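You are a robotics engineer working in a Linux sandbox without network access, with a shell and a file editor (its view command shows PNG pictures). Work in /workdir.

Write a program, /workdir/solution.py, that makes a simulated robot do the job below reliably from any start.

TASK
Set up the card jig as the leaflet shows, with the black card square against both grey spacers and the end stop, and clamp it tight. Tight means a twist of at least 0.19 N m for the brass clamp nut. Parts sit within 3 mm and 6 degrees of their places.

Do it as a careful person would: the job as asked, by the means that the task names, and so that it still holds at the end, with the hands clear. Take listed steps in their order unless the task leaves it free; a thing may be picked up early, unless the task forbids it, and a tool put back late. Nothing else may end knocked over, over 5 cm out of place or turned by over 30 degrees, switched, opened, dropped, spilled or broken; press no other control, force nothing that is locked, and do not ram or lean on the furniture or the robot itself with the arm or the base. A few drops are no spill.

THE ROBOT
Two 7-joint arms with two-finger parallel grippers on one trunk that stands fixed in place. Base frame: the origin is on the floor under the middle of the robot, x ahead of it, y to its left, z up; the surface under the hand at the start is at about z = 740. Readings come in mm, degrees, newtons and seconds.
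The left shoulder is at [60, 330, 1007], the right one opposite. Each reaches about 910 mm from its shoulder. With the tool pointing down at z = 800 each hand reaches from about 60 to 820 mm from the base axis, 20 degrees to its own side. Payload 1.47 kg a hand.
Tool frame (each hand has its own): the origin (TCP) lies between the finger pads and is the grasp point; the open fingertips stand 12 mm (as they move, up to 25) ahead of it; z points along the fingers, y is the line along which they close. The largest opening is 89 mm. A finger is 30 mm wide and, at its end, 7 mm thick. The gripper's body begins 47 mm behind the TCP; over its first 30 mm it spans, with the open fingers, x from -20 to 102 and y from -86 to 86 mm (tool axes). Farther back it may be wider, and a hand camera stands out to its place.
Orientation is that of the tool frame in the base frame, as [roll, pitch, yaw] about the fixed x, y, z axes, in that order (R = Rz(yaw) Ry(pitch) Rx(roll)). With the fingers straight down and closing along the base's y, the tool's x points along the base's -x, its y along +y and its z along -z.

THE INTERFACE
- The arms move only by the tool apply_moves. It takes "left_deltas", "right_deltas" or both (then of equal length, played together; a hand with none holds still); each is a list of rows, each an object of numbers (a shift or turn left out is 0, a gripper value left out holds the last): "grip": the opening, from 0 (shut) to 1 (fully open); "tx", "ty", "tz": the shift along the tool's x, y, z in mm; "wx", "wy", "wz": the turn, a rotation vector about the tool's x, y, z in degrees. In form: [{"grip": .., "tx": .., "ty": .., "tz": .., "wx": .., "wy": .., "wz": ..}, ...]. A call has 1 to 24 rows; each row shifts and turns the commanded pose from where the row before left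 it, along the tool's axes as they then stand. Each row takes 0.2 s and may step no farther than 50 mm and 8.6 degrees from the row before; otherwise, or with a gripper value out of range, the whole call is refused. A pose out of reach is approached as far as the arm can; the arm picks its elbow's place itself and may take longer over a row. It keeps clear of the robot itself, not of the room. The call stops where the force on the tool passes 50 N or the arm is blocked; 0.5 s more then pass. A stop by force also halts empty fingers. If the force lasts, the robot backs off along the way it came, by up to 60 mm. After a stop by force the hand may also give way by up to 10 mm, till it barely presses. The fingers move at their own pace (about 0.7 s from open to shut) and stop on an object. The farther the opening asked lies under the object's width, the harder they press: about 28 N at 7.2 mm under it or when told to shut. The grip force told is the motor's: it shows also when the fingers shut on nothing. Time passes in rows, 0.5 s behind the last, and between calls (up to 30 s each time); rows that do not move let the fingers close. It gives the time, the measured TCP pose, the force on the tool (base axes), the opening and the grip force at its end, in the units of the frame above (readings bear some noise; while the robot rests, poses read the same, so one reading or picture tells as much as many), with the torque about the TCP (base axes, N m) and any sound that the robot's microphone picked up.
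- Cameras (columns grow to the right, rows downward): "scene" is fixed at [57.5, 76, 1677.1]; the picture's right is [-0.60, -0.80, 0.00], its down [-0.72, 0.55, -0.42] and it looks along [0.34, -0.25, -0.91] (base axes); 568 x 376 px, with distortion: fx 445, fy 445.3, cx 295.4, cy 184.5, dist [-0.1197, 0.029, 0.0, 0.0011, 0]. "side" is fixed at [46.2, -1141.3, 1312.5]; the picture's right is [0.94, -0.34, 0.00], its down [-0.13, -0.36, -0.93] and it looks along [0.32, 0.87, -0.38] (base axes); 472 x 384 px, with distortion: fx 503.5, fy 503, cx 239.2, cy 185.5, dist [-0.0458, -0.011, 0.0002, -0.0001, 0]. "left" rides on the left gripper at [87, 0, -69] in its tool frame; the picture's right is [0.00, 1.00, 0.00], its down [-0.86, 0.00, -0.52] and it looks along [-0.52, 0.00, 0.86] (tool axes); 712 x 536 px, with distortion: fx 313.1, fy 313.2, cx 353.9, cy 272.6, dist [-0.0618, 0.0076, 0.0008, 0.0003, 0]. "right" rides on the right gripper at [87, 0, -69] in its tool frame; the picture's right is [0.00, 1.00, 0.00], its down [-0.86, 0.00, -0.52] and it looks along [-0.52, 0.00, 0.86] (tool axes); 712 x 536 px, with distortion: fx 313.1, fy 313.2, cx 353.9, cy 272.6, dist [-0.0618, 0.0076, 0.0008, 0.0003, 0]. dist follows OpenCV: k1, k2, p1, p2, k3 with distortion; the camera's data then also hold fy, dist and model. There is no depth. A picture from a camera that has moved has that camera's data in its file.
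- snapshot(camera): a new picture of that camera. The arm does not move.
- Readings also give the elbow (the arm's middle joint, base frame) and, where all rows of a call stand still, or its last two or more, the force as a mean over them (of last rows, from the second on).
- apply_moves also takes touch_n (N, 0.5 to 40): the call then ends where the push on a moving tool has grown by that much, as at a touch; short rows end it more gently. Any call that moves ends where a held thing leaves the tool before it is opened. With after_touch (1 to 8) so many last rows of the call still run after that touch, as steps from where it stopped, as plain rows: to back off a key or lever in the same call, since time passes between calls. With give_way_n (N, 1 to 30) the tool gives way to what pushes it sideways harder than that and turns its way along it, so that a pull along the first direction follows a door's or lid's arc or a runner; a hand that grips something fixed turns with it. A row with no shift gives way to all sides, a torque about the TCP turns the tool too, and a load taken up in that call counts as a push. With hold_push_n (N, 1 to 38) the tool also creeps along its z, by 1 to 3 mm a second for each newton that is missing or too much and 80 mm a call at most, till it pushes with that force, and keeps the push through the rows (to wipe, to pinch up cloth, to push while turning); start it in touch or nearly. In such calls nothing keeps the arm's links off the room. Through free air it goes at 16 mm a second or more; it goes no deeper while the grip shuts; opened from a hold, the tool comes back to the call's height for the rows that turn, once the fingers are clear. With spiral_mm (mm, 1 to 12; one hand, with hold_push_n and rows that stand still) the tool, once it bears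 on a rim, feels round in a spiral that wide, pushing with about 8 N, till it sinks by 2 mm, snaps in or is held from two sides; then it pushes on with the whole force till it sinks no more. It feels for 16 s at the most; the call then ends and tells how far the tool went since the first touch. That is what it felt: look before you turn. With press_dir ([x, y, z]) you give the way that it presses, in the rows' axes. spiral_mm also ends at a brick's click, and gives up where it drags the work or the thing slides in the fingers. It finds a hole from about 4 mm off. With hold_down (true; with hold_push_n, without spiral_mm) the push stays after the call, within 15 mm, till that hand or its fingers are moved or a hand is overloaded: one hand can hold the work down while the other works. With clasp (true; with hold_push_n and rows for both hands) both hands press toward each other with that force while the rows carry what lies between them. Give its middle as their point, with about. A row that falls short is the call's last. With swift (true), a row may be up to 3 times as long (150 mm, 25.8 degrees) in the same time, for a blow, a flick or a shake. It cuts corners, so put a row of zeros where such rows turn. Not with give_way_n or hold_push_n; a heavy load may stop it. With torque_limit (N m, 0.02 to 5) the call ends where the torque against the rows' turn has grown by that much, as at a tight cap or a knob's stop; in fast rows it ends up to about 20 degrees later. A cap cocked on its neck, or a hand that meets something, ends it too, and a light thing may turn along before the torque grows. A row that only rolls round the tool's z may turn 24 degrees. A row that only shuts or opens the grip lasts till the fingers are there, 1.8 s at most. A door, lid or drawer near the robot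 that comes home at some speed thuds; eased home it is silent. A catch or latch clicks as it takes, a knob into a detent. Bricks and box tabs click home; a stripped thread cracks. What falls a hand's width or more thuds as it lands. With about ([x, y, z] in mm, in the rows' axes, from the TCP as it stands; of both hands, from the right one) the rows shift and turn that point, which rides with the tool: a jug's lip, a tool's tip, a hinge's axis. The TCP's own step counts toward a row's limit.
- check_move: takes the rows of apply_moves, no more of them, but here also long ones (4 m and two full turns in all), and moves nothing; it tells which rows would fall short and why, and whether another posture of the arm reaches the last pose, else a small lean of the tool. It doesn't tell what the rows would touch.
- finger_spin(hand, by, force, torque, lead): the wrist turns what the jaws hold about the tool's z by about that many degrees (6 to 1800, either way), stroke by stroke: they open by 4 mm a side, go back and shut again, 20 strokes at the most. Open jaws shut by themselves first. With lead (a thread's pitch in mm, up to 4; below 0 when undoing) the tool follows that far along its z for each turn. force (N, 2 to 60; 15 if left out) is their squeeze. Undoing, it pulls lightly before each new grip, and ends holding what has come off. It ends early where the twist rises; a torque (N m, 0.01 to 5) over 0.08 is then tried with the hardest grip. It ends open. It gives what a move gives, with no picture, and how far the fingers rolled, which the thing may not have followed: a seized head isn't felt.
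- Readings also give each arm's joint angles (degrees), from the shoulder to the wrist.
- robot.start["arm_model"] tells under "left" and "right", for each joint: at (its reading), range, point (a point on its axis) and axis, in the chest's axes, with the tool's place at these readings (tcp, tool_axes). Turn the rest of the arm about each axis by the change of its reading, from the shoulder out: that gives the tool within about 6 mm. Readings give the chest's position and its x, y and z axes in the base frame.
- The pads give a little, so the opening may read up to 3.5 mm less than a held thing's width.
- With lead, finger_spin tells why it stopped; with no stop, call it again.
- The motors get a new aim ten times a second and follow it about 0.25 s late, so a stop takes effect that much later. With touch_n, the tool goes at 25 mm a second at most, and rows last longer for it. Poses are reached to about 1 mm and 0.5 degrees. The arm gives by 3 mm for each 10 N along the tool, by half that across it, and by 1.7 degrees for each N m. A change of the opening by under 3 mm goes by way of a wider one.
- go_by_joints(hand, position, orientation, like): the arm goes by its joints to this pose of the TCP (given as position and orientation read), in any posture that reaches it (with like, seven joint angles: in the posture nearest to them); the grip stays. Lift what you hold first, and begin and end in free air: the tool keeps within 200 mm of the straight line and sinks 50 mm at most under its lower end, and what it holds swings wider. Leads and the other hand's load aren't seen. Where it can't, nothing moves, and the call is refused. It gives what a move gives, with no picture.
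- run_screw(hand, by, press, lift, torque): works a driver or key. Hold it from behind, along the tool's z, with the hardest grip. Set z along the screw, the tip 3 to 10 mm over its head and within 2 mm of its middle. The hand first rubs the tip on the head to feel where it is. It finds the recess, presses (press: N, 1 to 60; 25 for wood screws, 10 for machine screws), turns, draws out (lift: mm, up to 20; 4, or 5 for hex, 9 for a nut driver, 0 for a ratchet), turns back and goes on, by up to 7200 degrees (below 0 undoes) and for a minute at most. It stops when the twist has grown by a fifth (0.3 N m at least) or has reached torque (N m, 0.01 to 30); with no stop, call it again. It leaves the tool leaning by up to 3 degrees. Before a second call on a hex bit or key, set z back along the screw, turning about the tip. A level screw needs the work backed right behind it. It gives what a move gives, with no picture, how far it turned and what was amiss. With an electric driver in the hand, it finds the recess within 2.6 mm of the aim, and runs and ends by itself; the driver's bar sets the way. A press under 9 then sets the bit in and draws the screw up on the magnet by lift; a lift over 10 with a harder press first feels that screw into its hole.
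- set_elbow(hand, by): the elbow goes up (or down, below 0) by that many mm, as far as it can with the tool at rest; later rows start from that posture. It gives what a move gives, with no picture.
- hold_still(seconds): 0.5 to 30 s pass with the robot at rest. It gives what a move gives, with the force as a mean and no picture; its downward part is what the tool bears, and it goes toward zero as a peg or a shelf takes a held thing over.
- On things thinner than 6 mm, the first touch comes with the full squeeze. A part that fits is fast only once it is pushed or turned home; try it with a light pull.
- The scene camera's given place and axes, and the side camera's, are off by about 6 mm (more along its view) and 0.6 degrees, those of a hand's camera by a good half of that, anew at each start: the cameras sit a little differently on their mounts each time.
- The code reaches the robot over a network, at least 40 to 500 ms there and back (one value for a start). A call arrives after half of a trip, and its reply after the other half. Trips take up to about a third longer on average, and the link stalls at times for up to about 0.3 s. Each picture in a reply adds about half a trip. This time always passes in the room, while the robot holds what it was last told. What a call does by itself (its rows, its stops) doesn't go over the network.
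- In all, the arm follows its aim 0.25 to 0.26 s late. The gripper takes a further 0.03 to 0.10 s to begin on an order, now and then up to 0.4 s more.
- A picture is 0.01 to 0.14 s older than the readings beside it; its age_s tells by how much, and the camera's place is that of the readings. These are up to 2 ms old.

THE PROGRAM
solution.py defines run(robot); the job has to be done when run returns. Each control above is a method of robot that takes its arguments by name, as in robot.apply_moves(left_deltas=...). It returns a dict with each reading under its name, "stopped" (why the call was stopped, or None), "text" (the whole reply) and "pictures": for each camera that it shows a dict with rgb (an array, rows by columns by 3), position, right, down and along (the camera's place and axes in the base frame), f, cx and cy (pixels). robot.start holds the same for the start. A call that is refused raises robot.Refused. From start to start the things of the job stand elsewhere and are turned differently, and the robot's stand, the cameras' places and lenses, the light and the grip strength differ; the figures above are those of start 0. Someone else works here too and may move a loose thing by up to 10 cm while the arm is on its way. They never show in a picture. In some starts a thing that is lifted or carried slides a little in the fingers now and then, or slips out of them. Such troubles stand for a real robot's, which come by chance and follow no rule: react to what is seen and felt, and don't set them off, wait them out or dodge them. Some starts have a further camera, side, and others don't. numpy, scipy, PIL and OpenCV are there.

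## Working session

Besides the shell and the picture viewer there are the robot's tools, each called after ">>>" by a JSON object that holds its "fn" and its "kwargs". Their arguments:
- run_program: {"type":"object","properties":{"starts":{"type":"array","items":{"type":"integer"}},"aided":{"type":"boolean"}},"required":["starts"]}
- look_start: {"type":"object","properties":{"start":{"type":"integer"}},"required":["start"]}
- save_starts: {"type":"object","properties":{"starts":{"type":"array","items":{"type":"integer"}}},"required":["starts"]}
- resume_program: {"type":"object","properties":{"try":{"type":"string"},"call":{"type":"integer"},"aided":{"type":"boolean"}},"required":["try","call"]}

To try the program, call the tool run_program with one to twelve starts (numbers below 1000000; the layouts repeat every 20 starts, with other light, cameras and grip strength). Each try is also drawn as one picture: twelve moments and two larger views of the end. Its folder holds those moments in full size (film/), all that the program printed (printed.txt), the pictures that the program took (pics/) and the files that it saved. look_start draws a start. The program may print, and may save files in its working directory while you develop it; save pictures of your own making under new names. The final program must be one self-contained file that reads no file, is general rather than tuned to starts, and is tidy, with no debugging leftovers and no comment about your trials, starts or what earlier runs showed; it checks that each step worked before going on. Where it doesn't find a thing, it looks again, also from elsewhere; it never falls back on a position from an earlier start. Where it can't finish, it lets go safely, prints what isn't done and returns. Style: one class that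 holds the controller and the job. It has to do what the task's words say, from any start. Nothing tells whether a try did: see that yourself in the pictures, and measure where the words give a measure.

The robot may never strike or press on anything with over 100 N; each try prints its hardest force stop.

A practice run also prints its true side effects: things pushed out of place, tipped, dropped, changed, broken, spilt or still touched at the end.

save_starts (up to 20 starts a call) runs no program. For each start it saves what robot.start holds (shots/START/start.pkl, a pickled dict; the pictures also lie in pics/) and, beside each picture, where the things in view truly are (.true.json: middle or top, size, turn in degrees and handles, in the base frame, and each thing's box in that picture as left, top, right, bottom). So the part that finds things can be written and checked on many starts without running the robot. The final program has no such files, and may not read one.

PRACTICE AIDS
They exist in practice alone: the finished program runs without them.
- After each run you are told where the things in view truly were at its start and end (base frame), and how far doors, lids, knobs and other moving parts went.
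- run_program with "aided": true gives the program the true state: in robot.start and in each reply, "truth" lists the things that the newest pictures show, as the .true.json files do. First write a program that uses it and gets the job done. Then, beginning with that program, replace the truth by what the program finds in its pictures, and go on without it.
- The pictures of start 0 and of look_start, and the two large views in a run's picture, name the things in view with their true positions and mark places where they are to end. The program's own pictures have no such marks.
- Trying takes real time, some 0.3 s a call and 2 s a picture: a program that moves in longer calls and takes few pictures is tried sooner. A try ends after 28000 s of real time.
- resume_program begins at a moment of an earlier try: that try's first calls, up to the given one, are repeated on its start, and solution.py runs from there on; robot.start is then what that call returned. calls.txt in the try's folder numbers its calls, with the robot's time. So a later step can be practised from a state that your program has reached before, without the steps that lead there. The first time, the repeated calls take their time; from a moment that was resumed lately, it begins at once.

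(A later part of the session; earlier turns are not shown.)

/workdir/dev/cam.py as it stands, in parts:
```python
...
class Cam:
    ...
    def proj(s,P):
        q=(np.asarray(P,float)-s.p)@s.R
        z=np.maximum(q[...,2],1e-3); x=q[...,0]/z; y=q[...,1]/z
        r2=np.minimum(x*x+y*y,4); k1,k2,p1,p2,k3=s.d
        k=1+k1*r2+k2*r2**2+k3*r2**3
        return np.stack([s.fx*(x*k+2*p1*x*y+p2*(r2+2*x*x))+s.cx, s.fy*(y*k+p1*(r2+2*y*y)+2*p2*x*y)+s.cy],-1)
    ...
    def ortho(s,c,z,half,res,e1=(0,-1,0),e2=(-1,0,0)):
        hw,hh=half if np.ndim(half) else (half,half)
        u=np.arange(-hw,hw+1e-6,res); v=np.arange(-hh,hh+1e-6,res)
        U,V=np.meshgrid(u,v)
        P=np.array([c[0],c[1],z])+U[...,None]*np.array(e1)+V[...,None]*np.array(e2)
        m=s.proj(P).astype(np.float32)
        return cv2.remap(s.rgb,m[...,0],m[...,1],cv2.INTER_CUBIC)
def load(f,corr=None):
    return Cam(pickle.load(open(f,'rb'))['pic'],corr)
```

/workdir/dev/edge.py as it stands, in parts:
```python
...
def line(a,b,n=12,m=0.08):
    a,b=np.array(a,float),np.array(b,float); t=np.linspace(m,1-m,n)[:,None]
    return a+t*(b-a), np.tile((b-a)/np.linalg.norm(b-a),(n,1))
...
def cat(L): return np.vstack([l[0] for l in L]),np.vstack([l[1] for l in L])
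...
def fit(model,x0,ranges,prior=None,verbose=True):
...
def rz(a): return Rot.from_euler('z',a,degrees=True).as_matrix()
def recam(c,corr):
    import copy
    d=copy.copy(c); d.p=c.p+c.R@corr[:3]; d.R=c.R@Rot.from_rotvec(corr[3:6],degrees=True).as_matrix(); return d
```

>>> {"fn": "run_program", "kwargs": {"starts": [0,12], "aided": true}}

```text
start 0: the program ran to its end; ended at 94 s after 89 calls; force stops 0; side effects: none; picture: runs/004_start0/film.png
truly, at the start (base frame, mm): riser block middle [359.0, -3.0, 754.0], turned -88.0 degrees; end stop middle [437.0, -280.0, 758.0], turned 176.0 degrees; grey spacer middle [549.0, 136.0, 748.0], turned 4.0 degrees; grey spacer middle [559.0, 82.0, 748.0], turned 3.0 degrees; metal card middle [463.0, -5.0, 760.0], turned -90.0 degrees; toe clamp middle [553.0, -277.0, 745.0], turned -69.0 degrees; brass clamp nut middle [322.0, -262.0, 755.0], turned 23.0 degrees; cup stem middle [455.0, 145.0, 770.0], turned -90.0 degrees; hose fitting middle [455.0, 85.0, 765.0], turned -90.0 degrees; guide bush middle [347.0, 185.0, 758.0], turned -90.0 degrees; flange disc middle [365.0, 100.0, 752.0], turned -80.0 degrees; suction cup middle [347.0, 245.0, 759.0], turned -90.0 degrees; flange stand middle [437.0, 288.0, 787.0], turned -90.0 degrees; suction head board middle [415.0, 275.0, 755.0], turned -90.0 degrees; jig plate middle [422.0, -151.0, 771.0], turned -90.0 degrees; steel flange nut middle [347.0, 305.0, 755.0], turned -90.0 degrees
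truly, at the end (base frame, mm): riser block middle [359.0, -3.0, 754.0], turned -88.0 degrees; end stop middle [437.0, -280.0, 758.0], turned 176.0 degrees; grey spacer middle [549.0, 136.0, 748.0], turned 4.0 degrees; grey spacer middle [559.0, 82.0, 748.0], turned 3.0 degrees; metal card middle [463.0, -5.0, 760.0], turned -90.0 degrees; toe clamp middle [553.0, -277.0, 745.0], turned -69.0 degrees; brass clamp nut middle [353.0, -314.0, 755.0], turned 7.0 degrees; hose fitting middle [455.0, 85.0, 765.0], turned -90.0 degrees; flange disc middle [365.0, 100.0, 752.0], turned -80.0 degrees; cup stem middle [455.0, 145.0, 770.0], turned -90.0 degrees; jig plate middle [422.0, -151.0, 771.0], turned -90.0 degrees; card jig board middle [415.0, -155.0, 751.0], turned -90.0 degrees; guide bush middle [347.0, 185.0, 758.0], turned -90.0 degrees; suction cup middle [347.0, 245.0, 759.0], turned -90.0 degrees; card jig leaflet middle [696.0, -155.0, 864.0], turned -90.0 degrees; suction head board middle [415.0, 275.0, 755.0], turned -90.0 degrees
short right [ 330. -501. 1060.] -15 0 [ 327.1 -497.9 1057.3] 0.2 None [63.4, -75.9, -45.0, 125.1, -49.0, 115.0, -141.1]
short left [519. 136. 900.] 25 0 [514.2 133.9 901.3] 0.2 None [50.6, 10.0, -28.4, 117.5, 5.8, 53.7, -135.8]
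short left [559.  82. 813.] 35 0 [563.8  83.5 812.6] 0.2 None [51.6, 31.5, -28.8, 105.2, 20.0, 48.4, -132.1]
short left [529.  82. 900.] 25 0 [529.3  82.9 896.1] 0.2 None [57.3, 18.1, -32.3, 109.1, 11.3, 56.0, -135.4]
short left [517.   9. 850.] 15 15 [514.9   6.  851.4] 0.4 None [48.6, 33.8, -21.9, 90.9, 23.6, 70.6, -146.3]
short left [ 403.   -5. 1000.] 15 0 [ 402.8   -1.5 1002.8] 0.4 None [71.4, -0.1, -27.3, 111.2, -0.1, 68.6, -120.9]

start 12: the program ran to its end; ended at 137 s after 89 calls; force stops 0; side effects: none; picture: runs/004_start12/film.png
truly, at the start (base frame, mm): riser block middle [486.0, 48.0, 754.0], turned -18.0 degrees; end stop middle [488.0, -227.0, 758.0], turned 135.0 degrees; grey spacer middle [710.0, 192.0, 748.0], turned -14.0 degrees; grey spacer middle [702.0, 142.0, 748.0], turned -10.0 degrees; metal card middle [613.0, 45.0, 760.0], turned -90.0 degrees; toe clamp middle [710.0, -269.0, 751.0], turned -125.0 degrees; brass clamp nut middle [701.0, -56.0, 747.0], turned -179.0 degrees; guide bush middle [497.0, 235.0, 758.0], turned -90.0 degrees; suction cup middle [497.0, 295.0, 759.0], turned -90.0 degrees; flange disc middle [515.0, 150.0, 752.0], turned -80.0 degrees; cup stem middle [605.0, 195.0, 770.0], turned -90.0 degrees; hose fitting middle [605.0, 135.0, 765.0], turned -90.0 degrees; steel flange nut middle [497.0, 355.0, 755.0], turned -90.0 degrees; suction head board middle [565.0, 325.0, 755.0], turned -90.0 degrees; flange stand middle [587.0, 338.0, 787.0], turned -90.0 degrees; steel flange nut middle [497.0, 415.0, 755.0], turned -90.0 degrees
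truly, at the end (base frame, mm): riser block middle [486.0, 48.0, 754.0], turned -18.0 degrees; end stop middle [488.0, -227.0, 758.0], turned 135.0 degrees; grey spacer middle [710.0, 192.0, 748.0], turned -14.0 degrees; grey spacer middle [702.0, 142.0, 748.0], turned -10.0 degrees; metal card middle [613.0, 45.0, 760.0], turned -90.0 degrees; toe clamp middle [710.0, -269.0, 751.0], turned -125.0 degrees; brass clamp nut middle [701.0, -56.0, 747.0], turned -179.0 degrees; hose fitting middle [605.0, 135.0, 765.0], turned -90.0 degrees; flange disc middle [515.0, 150.0, 752.0], turned -80.0 degrees; cup stem middle [605.0, 195.0, 770.0], turned -90.0 degrees; jig plate middle [572.0, -101.0, 771.0], turned -90.0 degrees; card jig board middle [565.0, -105.0, 751.0], turned -90.0 degrees; guide bush middle [497.0, 235.0, 758.0], turned -90.0 degrees; suction cup middle [497.0, 295.0, 759.0], turned -90.0 degrees; card jig leaflet middle [824.0, -102.0, 864.0], turned -90.0 degrees; suction head board middle [565.0, 325.0, 755.0], turned -90.0 degrees
truly, parts that move: amber laser shield slides from 0 (shut) to 165 (open) mm: 165 at the start, 165 to 165 on the way, 165 at the end
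short right [ 764. -283.  850.] -15 15 [ 719.4 -274.9  857. ] 2.5 None [9.6, 71.7, -33.2, 23.3, 34.3, 101.1, -166.3]
short right [755. -70. 850.] -15 15 [ 721.4 -160.8  872. ] 8.2 None [17.3, 69.4, -21.7, 24.1, 23.9, 95.5, -151.7]
short left [627. -91. 850.] 10 15 [639.6  34.2 911.2] 0.2 None [30.1, 68.3, -37.5, 21.2, 41.9, 107.7, -151.1]
short left [764. 206. 850.] 15 15 [709.2 178.  859.9] 3.1 None [17.3, 73.6, -39.4, 20.0, 41.9, 102.2, -158.0]
short left [756. 156. 850.] 15 15 [722.8 172.8 871.7] 8.2 None [21.3, 69.9, -41.8, 27.3, 41.6, 96.8, -156.7]
```

```bash
cd /workdir/dev; cat > t6.py <<'E'
from edge import *
import sys
np.set_printoptions(suppress=True,precision=2,linewidth=150)
for run in sys.argv[1:]:
 D=pickle.load(open(run+'/data.pkl','rb')); P0=D['P']
 print([(e['name'],[t['centre'] for t in e['truth'] if t['name']=='brass clamp nut']) for e in D['log'] if e['hand']=='right'][-7:])
 for hand in ('right','left'):
  E=[e for e in D['log'] if e['hand']==hand and e['name'].startswith('cal')]
  for mode in ('cam','read'):
   cams=[Cam(e['pic']) for e in E]
   for c,d in zip(cams,E):
    T=Rot.from_euler('xyz',d['read'][hand+'_orientation'],degrees=True).as_matrix()
    if mode=='read': 
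        print('     ',T@(T.T@(c.p-d['read'][hand+'_position'])-[86.8,0,-69.6]),Rot.from_matrix(c.R@(T@Rot.from_euler('xyz',[-31.15,0,90],degrees=True).as_matrix()).T).as_rotvec(degrees=True))
        c.p=d['read'][hand+'_position']+T@[86.8,0,-69.6]; c.R=T@Rot.from_euler('xyz',[-31.15,0,90],degrees=True).as_matrix()
    im=cv2.GaussianBlur(c.rgb.astype(np.float32),(0,0),0.6)
    o=c.ortho(P0,760,(60,50),2).reshape(-1,3).astype(float); o=o[o.min(1)>50]; k=np.median(o[:,0]/o[:,2])
    ch=im[...,0]-k*im[...,2]
    ch[im.max(-1)<45]=-999
    c.im=np.dstack([ch]*3); c.dark=-100
   def model(x):
    a,b=x[10]/2,x[11]/2; out=[]
    Rp=rz(x[9])
    for c0 in cams:
        c=recam(c0,x[:6]); q=Rp.T@(c0.p-[*P0,760]); L=[]
        if q[0]<66: L.append(line([a,-b,0],[a,b,0],30))
        if q[0]>-66: L.append(line([-a,-b,0],[-a,b,0],30))
        if q[1]<81: L.append(line([-a,b,0],[a,b,0],30))
        if q[1]>-81: L.append(line([-a,-b,0],[a,-b,0],30))
        P,T=cat(L); out.append((c,P@Rp.T+x[6:9],T@Rp.T))
    return out
   x=fit(model,[0]*6+[*P0,759.5,0,134.4,164.4],[10,6,4,2,1.5]); print(run[-7:],hand,mode,x[:6],x[6:10]-[*P0,760,0],x[10:])
E
python t6.py ../runs/004_start0 ../runs/004_start12
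```

```text
[('cal4', [[322.0, -262.0, 755.0]]), ('top end stop', [[322.0, -262.0, 755.0]]), ('hover end stop', [[322.0, -262.0, 755.0]]), ('top toe clamp', [[322.0, -262.0, 755.0]]), ('hover toe clamp', [[322.0, -262.0, 755.0]]), ('top brass clamp nut', [[322.0, -262.0, 755.0]]), ('hover brass clamp nut', [[353.0, -314.0, 755.0]])]
n 578 med 0.129 rms<1 0.191 in 1.0
_start0 right cam [ 1.29 -0.95 -2.41 -0.31 -0.31  0.16] [-0.4  -0.37  0.44 -0.3 ] [133.9  163.92]
      [-0.27 -1.03  0.31] [ 0.05  0.06 -0.1 ]
      [-0.14 -1.1   0.3 ] [ 0.05  0.04 -0.16]
      [-0.25 -1.18  0.35] [ 0.12 -0.01 -0.16]
      [ 0.01 -0.99 -0.05] [ 0.08  0.05 -0.07]
      [-0.42 -0.84  0.31] [ 0.05  0.09 -0.15]
n 578 med 0.131 rms<1 0.213 in 1.0
_start0 right read [ 1.35 -1.02 -1.96 -0.26 -0.32 -0.01] [-0.04  0.46 -0.21  0.  ] [133.87 163.92]
n 583 med 0.123 rms<1 0.195 in 1.0
_start0 left cam [-0.17 -0.54 -5.87  0.29 -0.27 -0.12] [ 0.13  0.7  -0.39 -0.13] [134.96 164.87]
      [0.4  0.05 0.12] [ 0.07  0.02 -0.16]
      [0.33 0.18 0.03] [ 0.04  0.07 -0.14]
      [0.5  0.18 0.15] [ 0.05  0.06 -0.14]
      [ 0.24 -0.03 -0.16] [ 0.06  0.04 -0.09]
      [0.31 0.07 0.11] [ 0.03  0.02 -0.09]
n 583 med 0.132 rms<1 0.198 in 1.0
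_start0 left read [-0.68 -0.38 -6.53  0.28 -0.14 -0.13] [-0.1   0.46 -0.41  0.05] [135.46 165.49]
[('cal4', [[701.0, -56.0, 747.0]]), ('top end stop', [[701.0, -56.0, 747.0]]), ('hover end stop', [[701.0, -56.0, 747.0]]), ('top toe clamp', [[701.0, -56.0, 747.0]]), ('hover toe clamp', [[701.0, -56.0, 747.0]]), ('top brass clamp nut', [[701.0, -56.0, 747.0]]), ('hover brass clamp nut', [[701.0, -56.0, 747.0]])]
n 553 med 0.147 rms<1 0.208 in 1.0
start12 right cam [-1.81  1.82 -2.08 -0.24 -0.14  0.19] [ 0.37  0.09 -0.35 -0.12] [135.03 165.09]
      [ 0.41 -0.44  0.11] [0.01 0.02 0.1 ]
      [ 0.48 -0.76  0.22] [0.03 0.03 0.11]
      [ 0.17 -0.6   0.  ] [ 0.05 -0.    0.08]
      [ 0.22 -0.52  0.02] [ 0.08 -0.    0.07]
      [ 0.49 -0.29  0.01] [-0.01 -0.02  0.07]
n 555 med 0.139 rms<1 0.206 in 1.0
start12 right read [-1.94  2.08 -1.85 -0.18 -0.02 -0.17] [ 0.01  0.33 -0.55  0.17] [135.01 165.09]
n 512 med 0.106 rms<1 0.15 in 1.0
start12 left cam [0.51 0.06 3.86 0.09 0.01 0.48] [ 0.14  0.61 -0.9   0.08] [134.35 164.25]
      [-0.02  0.2  -0.01] [-0.03 -0.02  0.03]
      [ 0.19  0.06 -0.31] [ 0.   -0.    0.09]
      [ 0.18  0.38 -0.25] [ 0.03 -0.01  0.1 ]
      [-0.13  0.1   0.22] [ 0.01 -0.04  0.06]
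      [ 0.17  0.36 -0.09] [-0.04  0.01  0.12]Traceback (most recent call last):
  File "/workdir/dev/t6.py", line 32, in <module>
    x=fit(model,[0]*6+[*P0,759.5,0,134.4,164.4],[10,6,4,2,1.5]); print(run[-7:],hand,mode,x[:6],x[6:10]-[*P0,760,0],x[10:])
  File "/workdir/dev/edge.py", line 35, in fit
    o=least_squares(res,x,loss='cauchy',f_scale=max(0.25,rng/8)); x=o.x
    return func(*args, **kwargs)
    result = trf(vector_fun.fun, vector_fun.jac, x0, f0, J0, lb, ub, ftol, xtol,
                 gtol, max_nfev, x_scale, loss_function, tr_solver,
                 tr_options.copy(), verbose, callback=callback_wrapped)
    return trf_no_bounds(
        fun, jac, x0, f0, J0, ftol, xtol, gtol, max_nfev, x_scale,
        loss_function, tr_solver, tr_options, verbose, callback=callback)
    f_new = fun(x_new)
    self._update_fun()
    ~~~~~~~~~~~~~~~~^^
    self.f = self.fun_wrapped(xp_copy(self.x))
             ~~~~~~~~~~~~~~~~^^^^^^^^^^^^^^^^^
    return np.atleast_1d(self.fun(x))
                         ~~~~~~~~^^^
    return self.f(x, *self.args, **self.kwargs)
           ~~~~~~^^^^^^^^^^^^^^^^^^^^^^^^^^^^^^
  File "/workdir/dev/edge.py", line 32, in res
    r=[(((c.proj(P)-q)*n).sum(1))[ok] for (c,P,T),(q,n,ok) in zip(model(y),obs)]
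          ~~~~~~~~~^~
ValueError: operands could not be broadcast together with shapes (60,2) (90,2) 
```

```bash
cd /workdir/dev; cat > t7.py <<'E'
from edge import *
rows=[]
for run in ('../runs/004_start0','../runs/004_start12'):
    D=pickle.load(open(run+'/data.pkl','rb')); L=[]
    for e in D['log']:
        if e['name'].startswith('hover'):
            k=e['name'][6:]; c=Cam(e['pic']); t=D['T'][k]['centre'] if 'nut' not in k or run[-1]=='2' else [353,-314,755]
            u=c.proj(np.array(t,float)).round().astype(int); r=48 if ('nut' in k or 'spacer' in k) else 96
            im=cv2.copyMakeBorder(c.rgb,200,200,200,200,0)[u[1]+200-r:u[1]+200+r,u[0]+200-r:u[0]+200+r]
            if 'card' in k: continue
            L.append(cv2.resize(im,(288,288),interpolation=cv2.INTER_CUBIC)[::-1,::-1,::-1])
    rows.append(np.hstack(L[:6]))
W=[cv2.resize(np.ascontiguousarray(e['pic']['rgb'][::-1,::-1,::-1]),(576,434)) for e in D['log'] if e['name'] in ('wide','top toe clamp')]
cv2.imwrite('a.png',np.vstack(rows+[np.hstack(W)]))
E
python t7.py
```

```text
(no output)
```

View /workdir/dev/a.png

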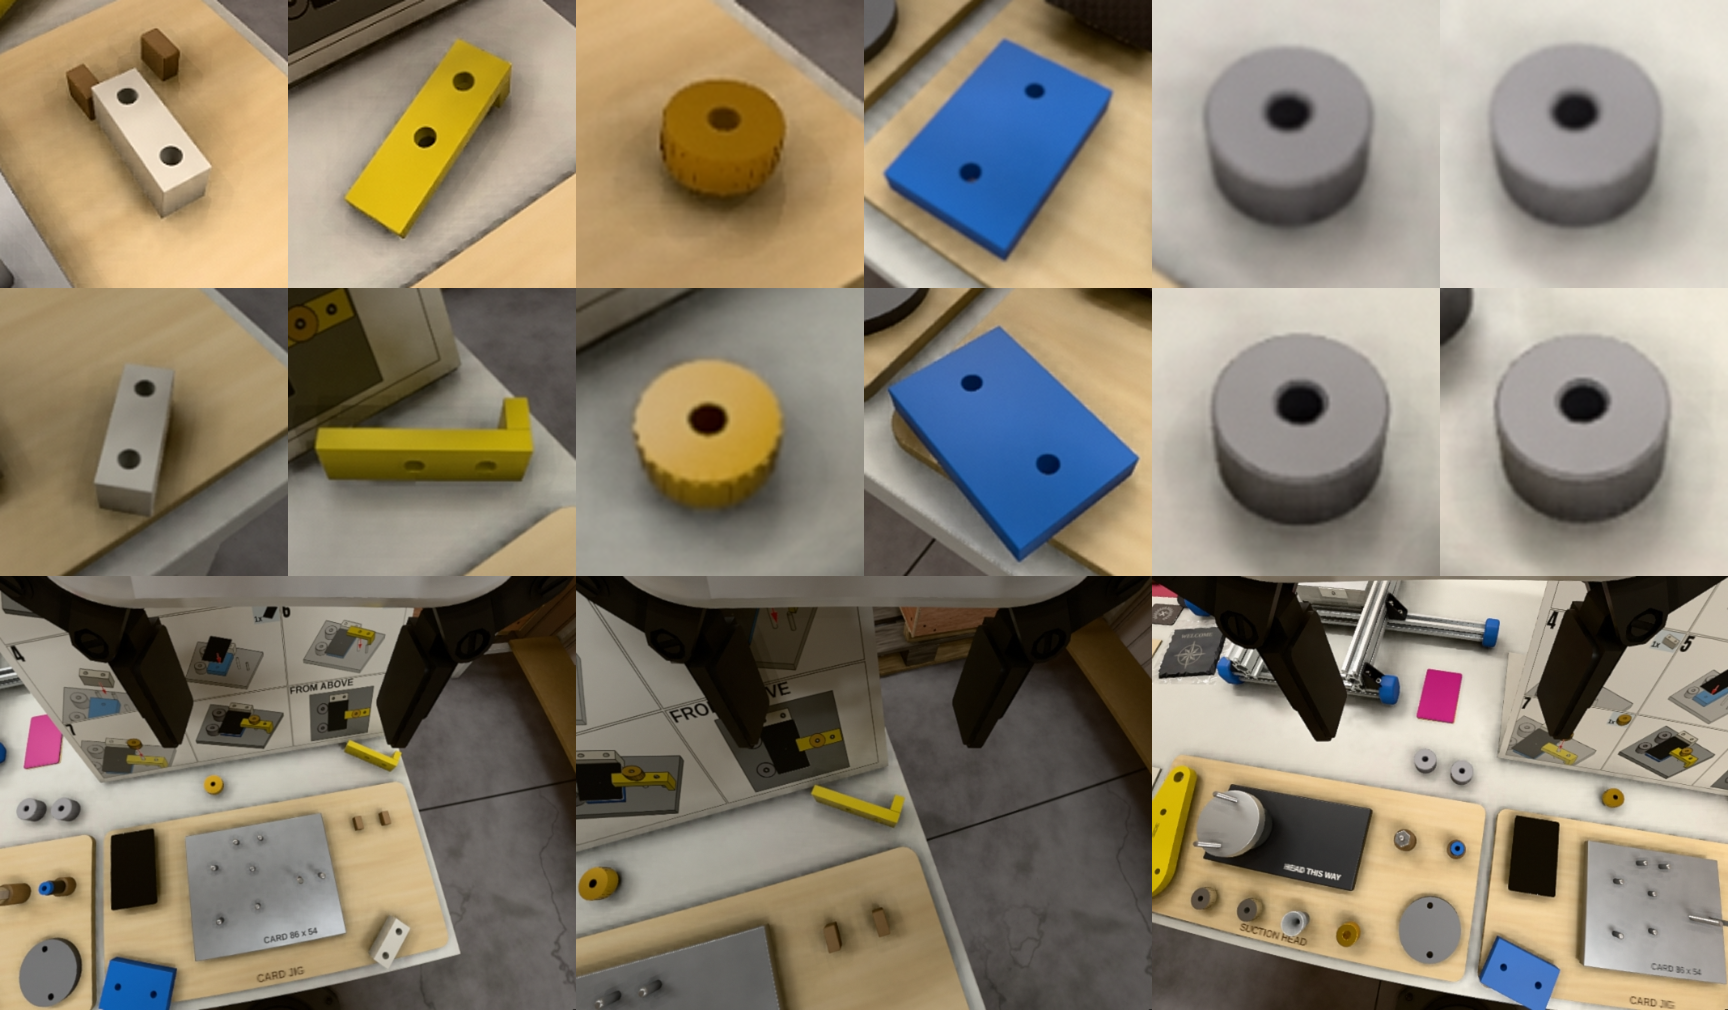

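```bash
cd /workdir/dev; cat > t8.py <<'E'
from edge import *
from scipy.optimize import minimize
np.set_printoptions(suppress=True,precision=2,linewidth=150)
cor={('0','right'):[1.29,-0.95,-2.41,-0.31,-0.31,0.16],('0','left'):[-0.17,-0.54,-5.87,0.29,-0.27,-0.12],('12','right'):[-1.81,1.82,-2.08,-0.24,-0.14,0.19],('12','left'):[0.51,0.06,3.86,0.09,0.01,0.48]}
out=[]
for s in ('0','12'):
    D=pickle.load(open(f'../runs/004_start{s}/data.pkl','rb')); P=D['P']
    C={(e['hand'],e['name']):recam(Cam(e['pic']),np.array(cor[s,e['hand']])) for e in D['log']}
    a,b=C['right','wide'],C['right','cal1']
    def o(c,x):
        t=np.radians(x[1]); return cv2.GaussianBlur(c.ortho((P[0]+x[0]+45*np.sin(t),P[1]-30),740+45*np.cos(t),(50,35),1,e2=(-np.sin(t),0,-np.cos(t))).mean(-1),(0,0),1.2).ravel()
    best=max(((np.corrcoef(o(a,(x,t)),o(b,(x,t)))[0,1],x,t) for x in range(130,220,2) for t in range(10,60,3)))
    print(s,best,minimize(lambda x:-np.corrcoef(o(a,x),o(b,x))[0,1],best[1:],method='Nelder-Mead').x)
    for c,cy,z in ((a,0,748),(C['left','wide'],300,748)):
        im=c.ortho((P[0]+60,P[1]+cy),z,(220,190),0.5)[:,:,::-1].copy()
        for g in range(-200,201,50):
            cv2.line(im,(440-2*g,0),(440-2*g,760),(0,0,255),1); cv2.putText(im,str(g+cy),(442-2*g,12),0,0.45,(0,255,255),1)
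            cv2.line(im,(0,500-2*g),(880,500-2*g),(0,0,255),1); cv2.putText(im,str(g),(2,498-2*g),0,0.45,(0,255,255),1)
        out.append(im)
cv2.imwrite('a.png',np.hstack([out[0],out[3]]))
E
python t8.py
```

```text
0 (np.float64(0.9737765988473611), 178, 31) [175.26  33.34]
12 (np.float64(0.9828988581352177), 156, 31) [157.27  30.46]
```

View /workdir/dev/a.png

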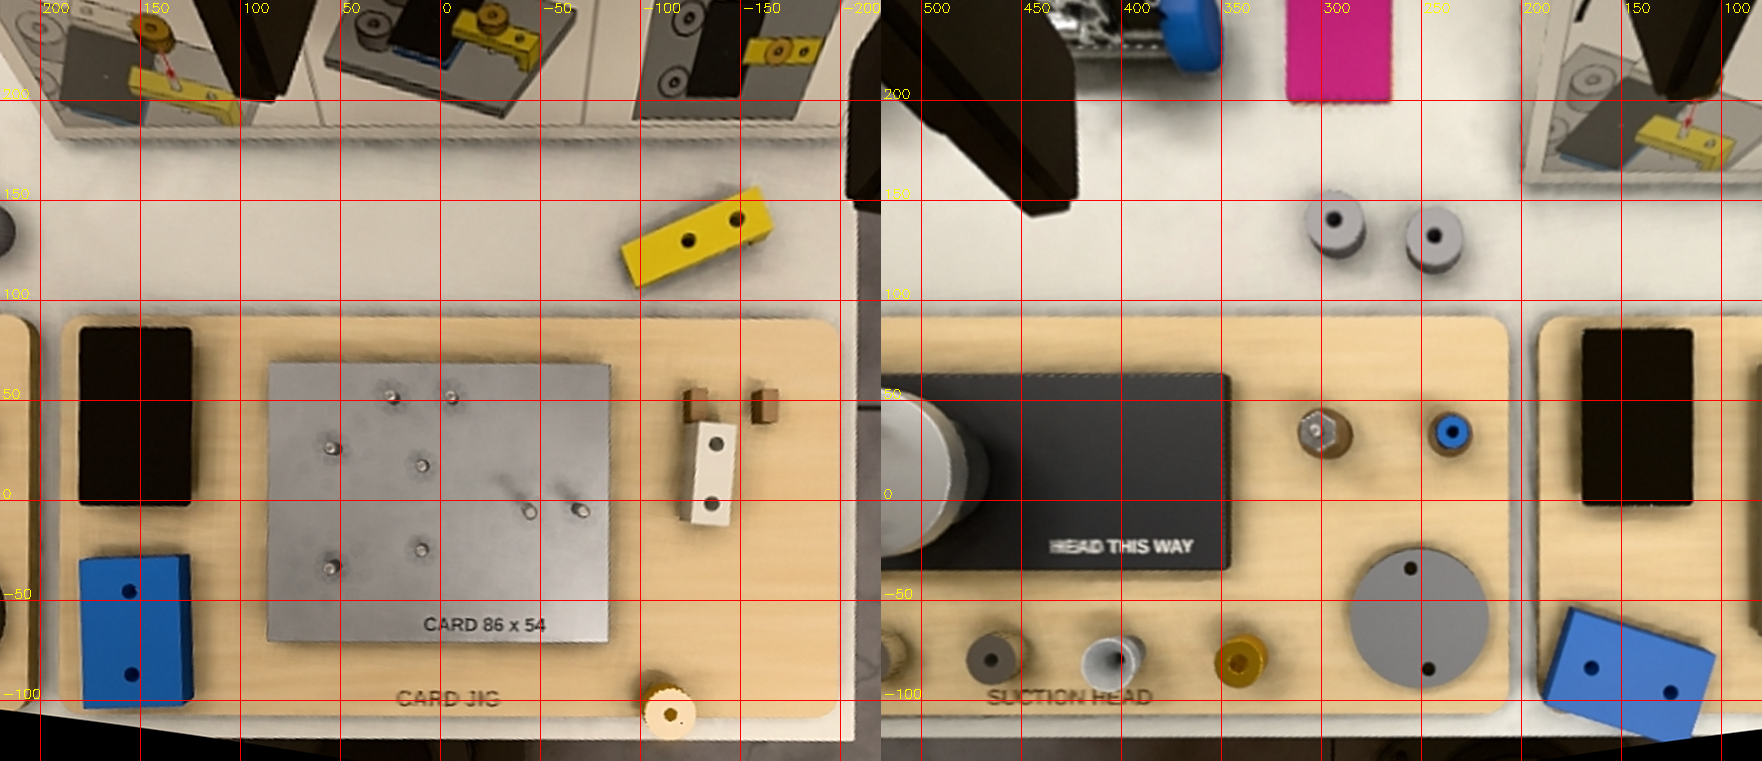

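```bash
cd /workdir/dev
cat > t9.py <<'E'
from edge import *
D=pickle.load(open(f'../runs/004_start12/data.pkl','rb'))
e=[e for e in D['log'] if e['hand']=='left' and e['name'].startswith('hover grey')][0]
c=Cam(e['pic']); c.p=np.array([86.8,0,-69.6]); c.R=Rot.from_euler('xyz',[-31.15,0,90],degrees=True).as_matrix(); c=recam(c,np.array([0.51,0.06,3.86,0.09,0.01,0.48]))
c.rgb=(255*(c.rgb/255.)**0.45).astype(np.uint8)
def grid(im,u0,v0):
    im=im[:,:,::-1].copy()
    for g in range(-100,130,10):
        cv2.line(im,((g-u0)*8,0),((g-u0)*8,2000),(0,0,255),1); cv2.putText(im,str(g),((g-u0)*8+2,12),0,0.45,(0,255,255),1)
        cv2.line(im,(0,(g-v0)*8),(2000,(g-v0)*8),(0,0,255),1); cv2.putText(im,str(g),(2,(g-v0)*8-2),0,0.45,(0,255,255),1)
    return im
a=grid(c.ortho((0,44.4),-20,(25,42),1/8,e1=(1,0,0),e2=(0,0,1)),-25,-62)
b=grid(c.ortho((15,62),-20,(38,42),1/8,e1=(0,1,0),e2=(0,0,1)),24,-62)
cv2.imwrite('a.png',np.hstack([a,b]))
E
python t9.py
```

```text
(no output)
```

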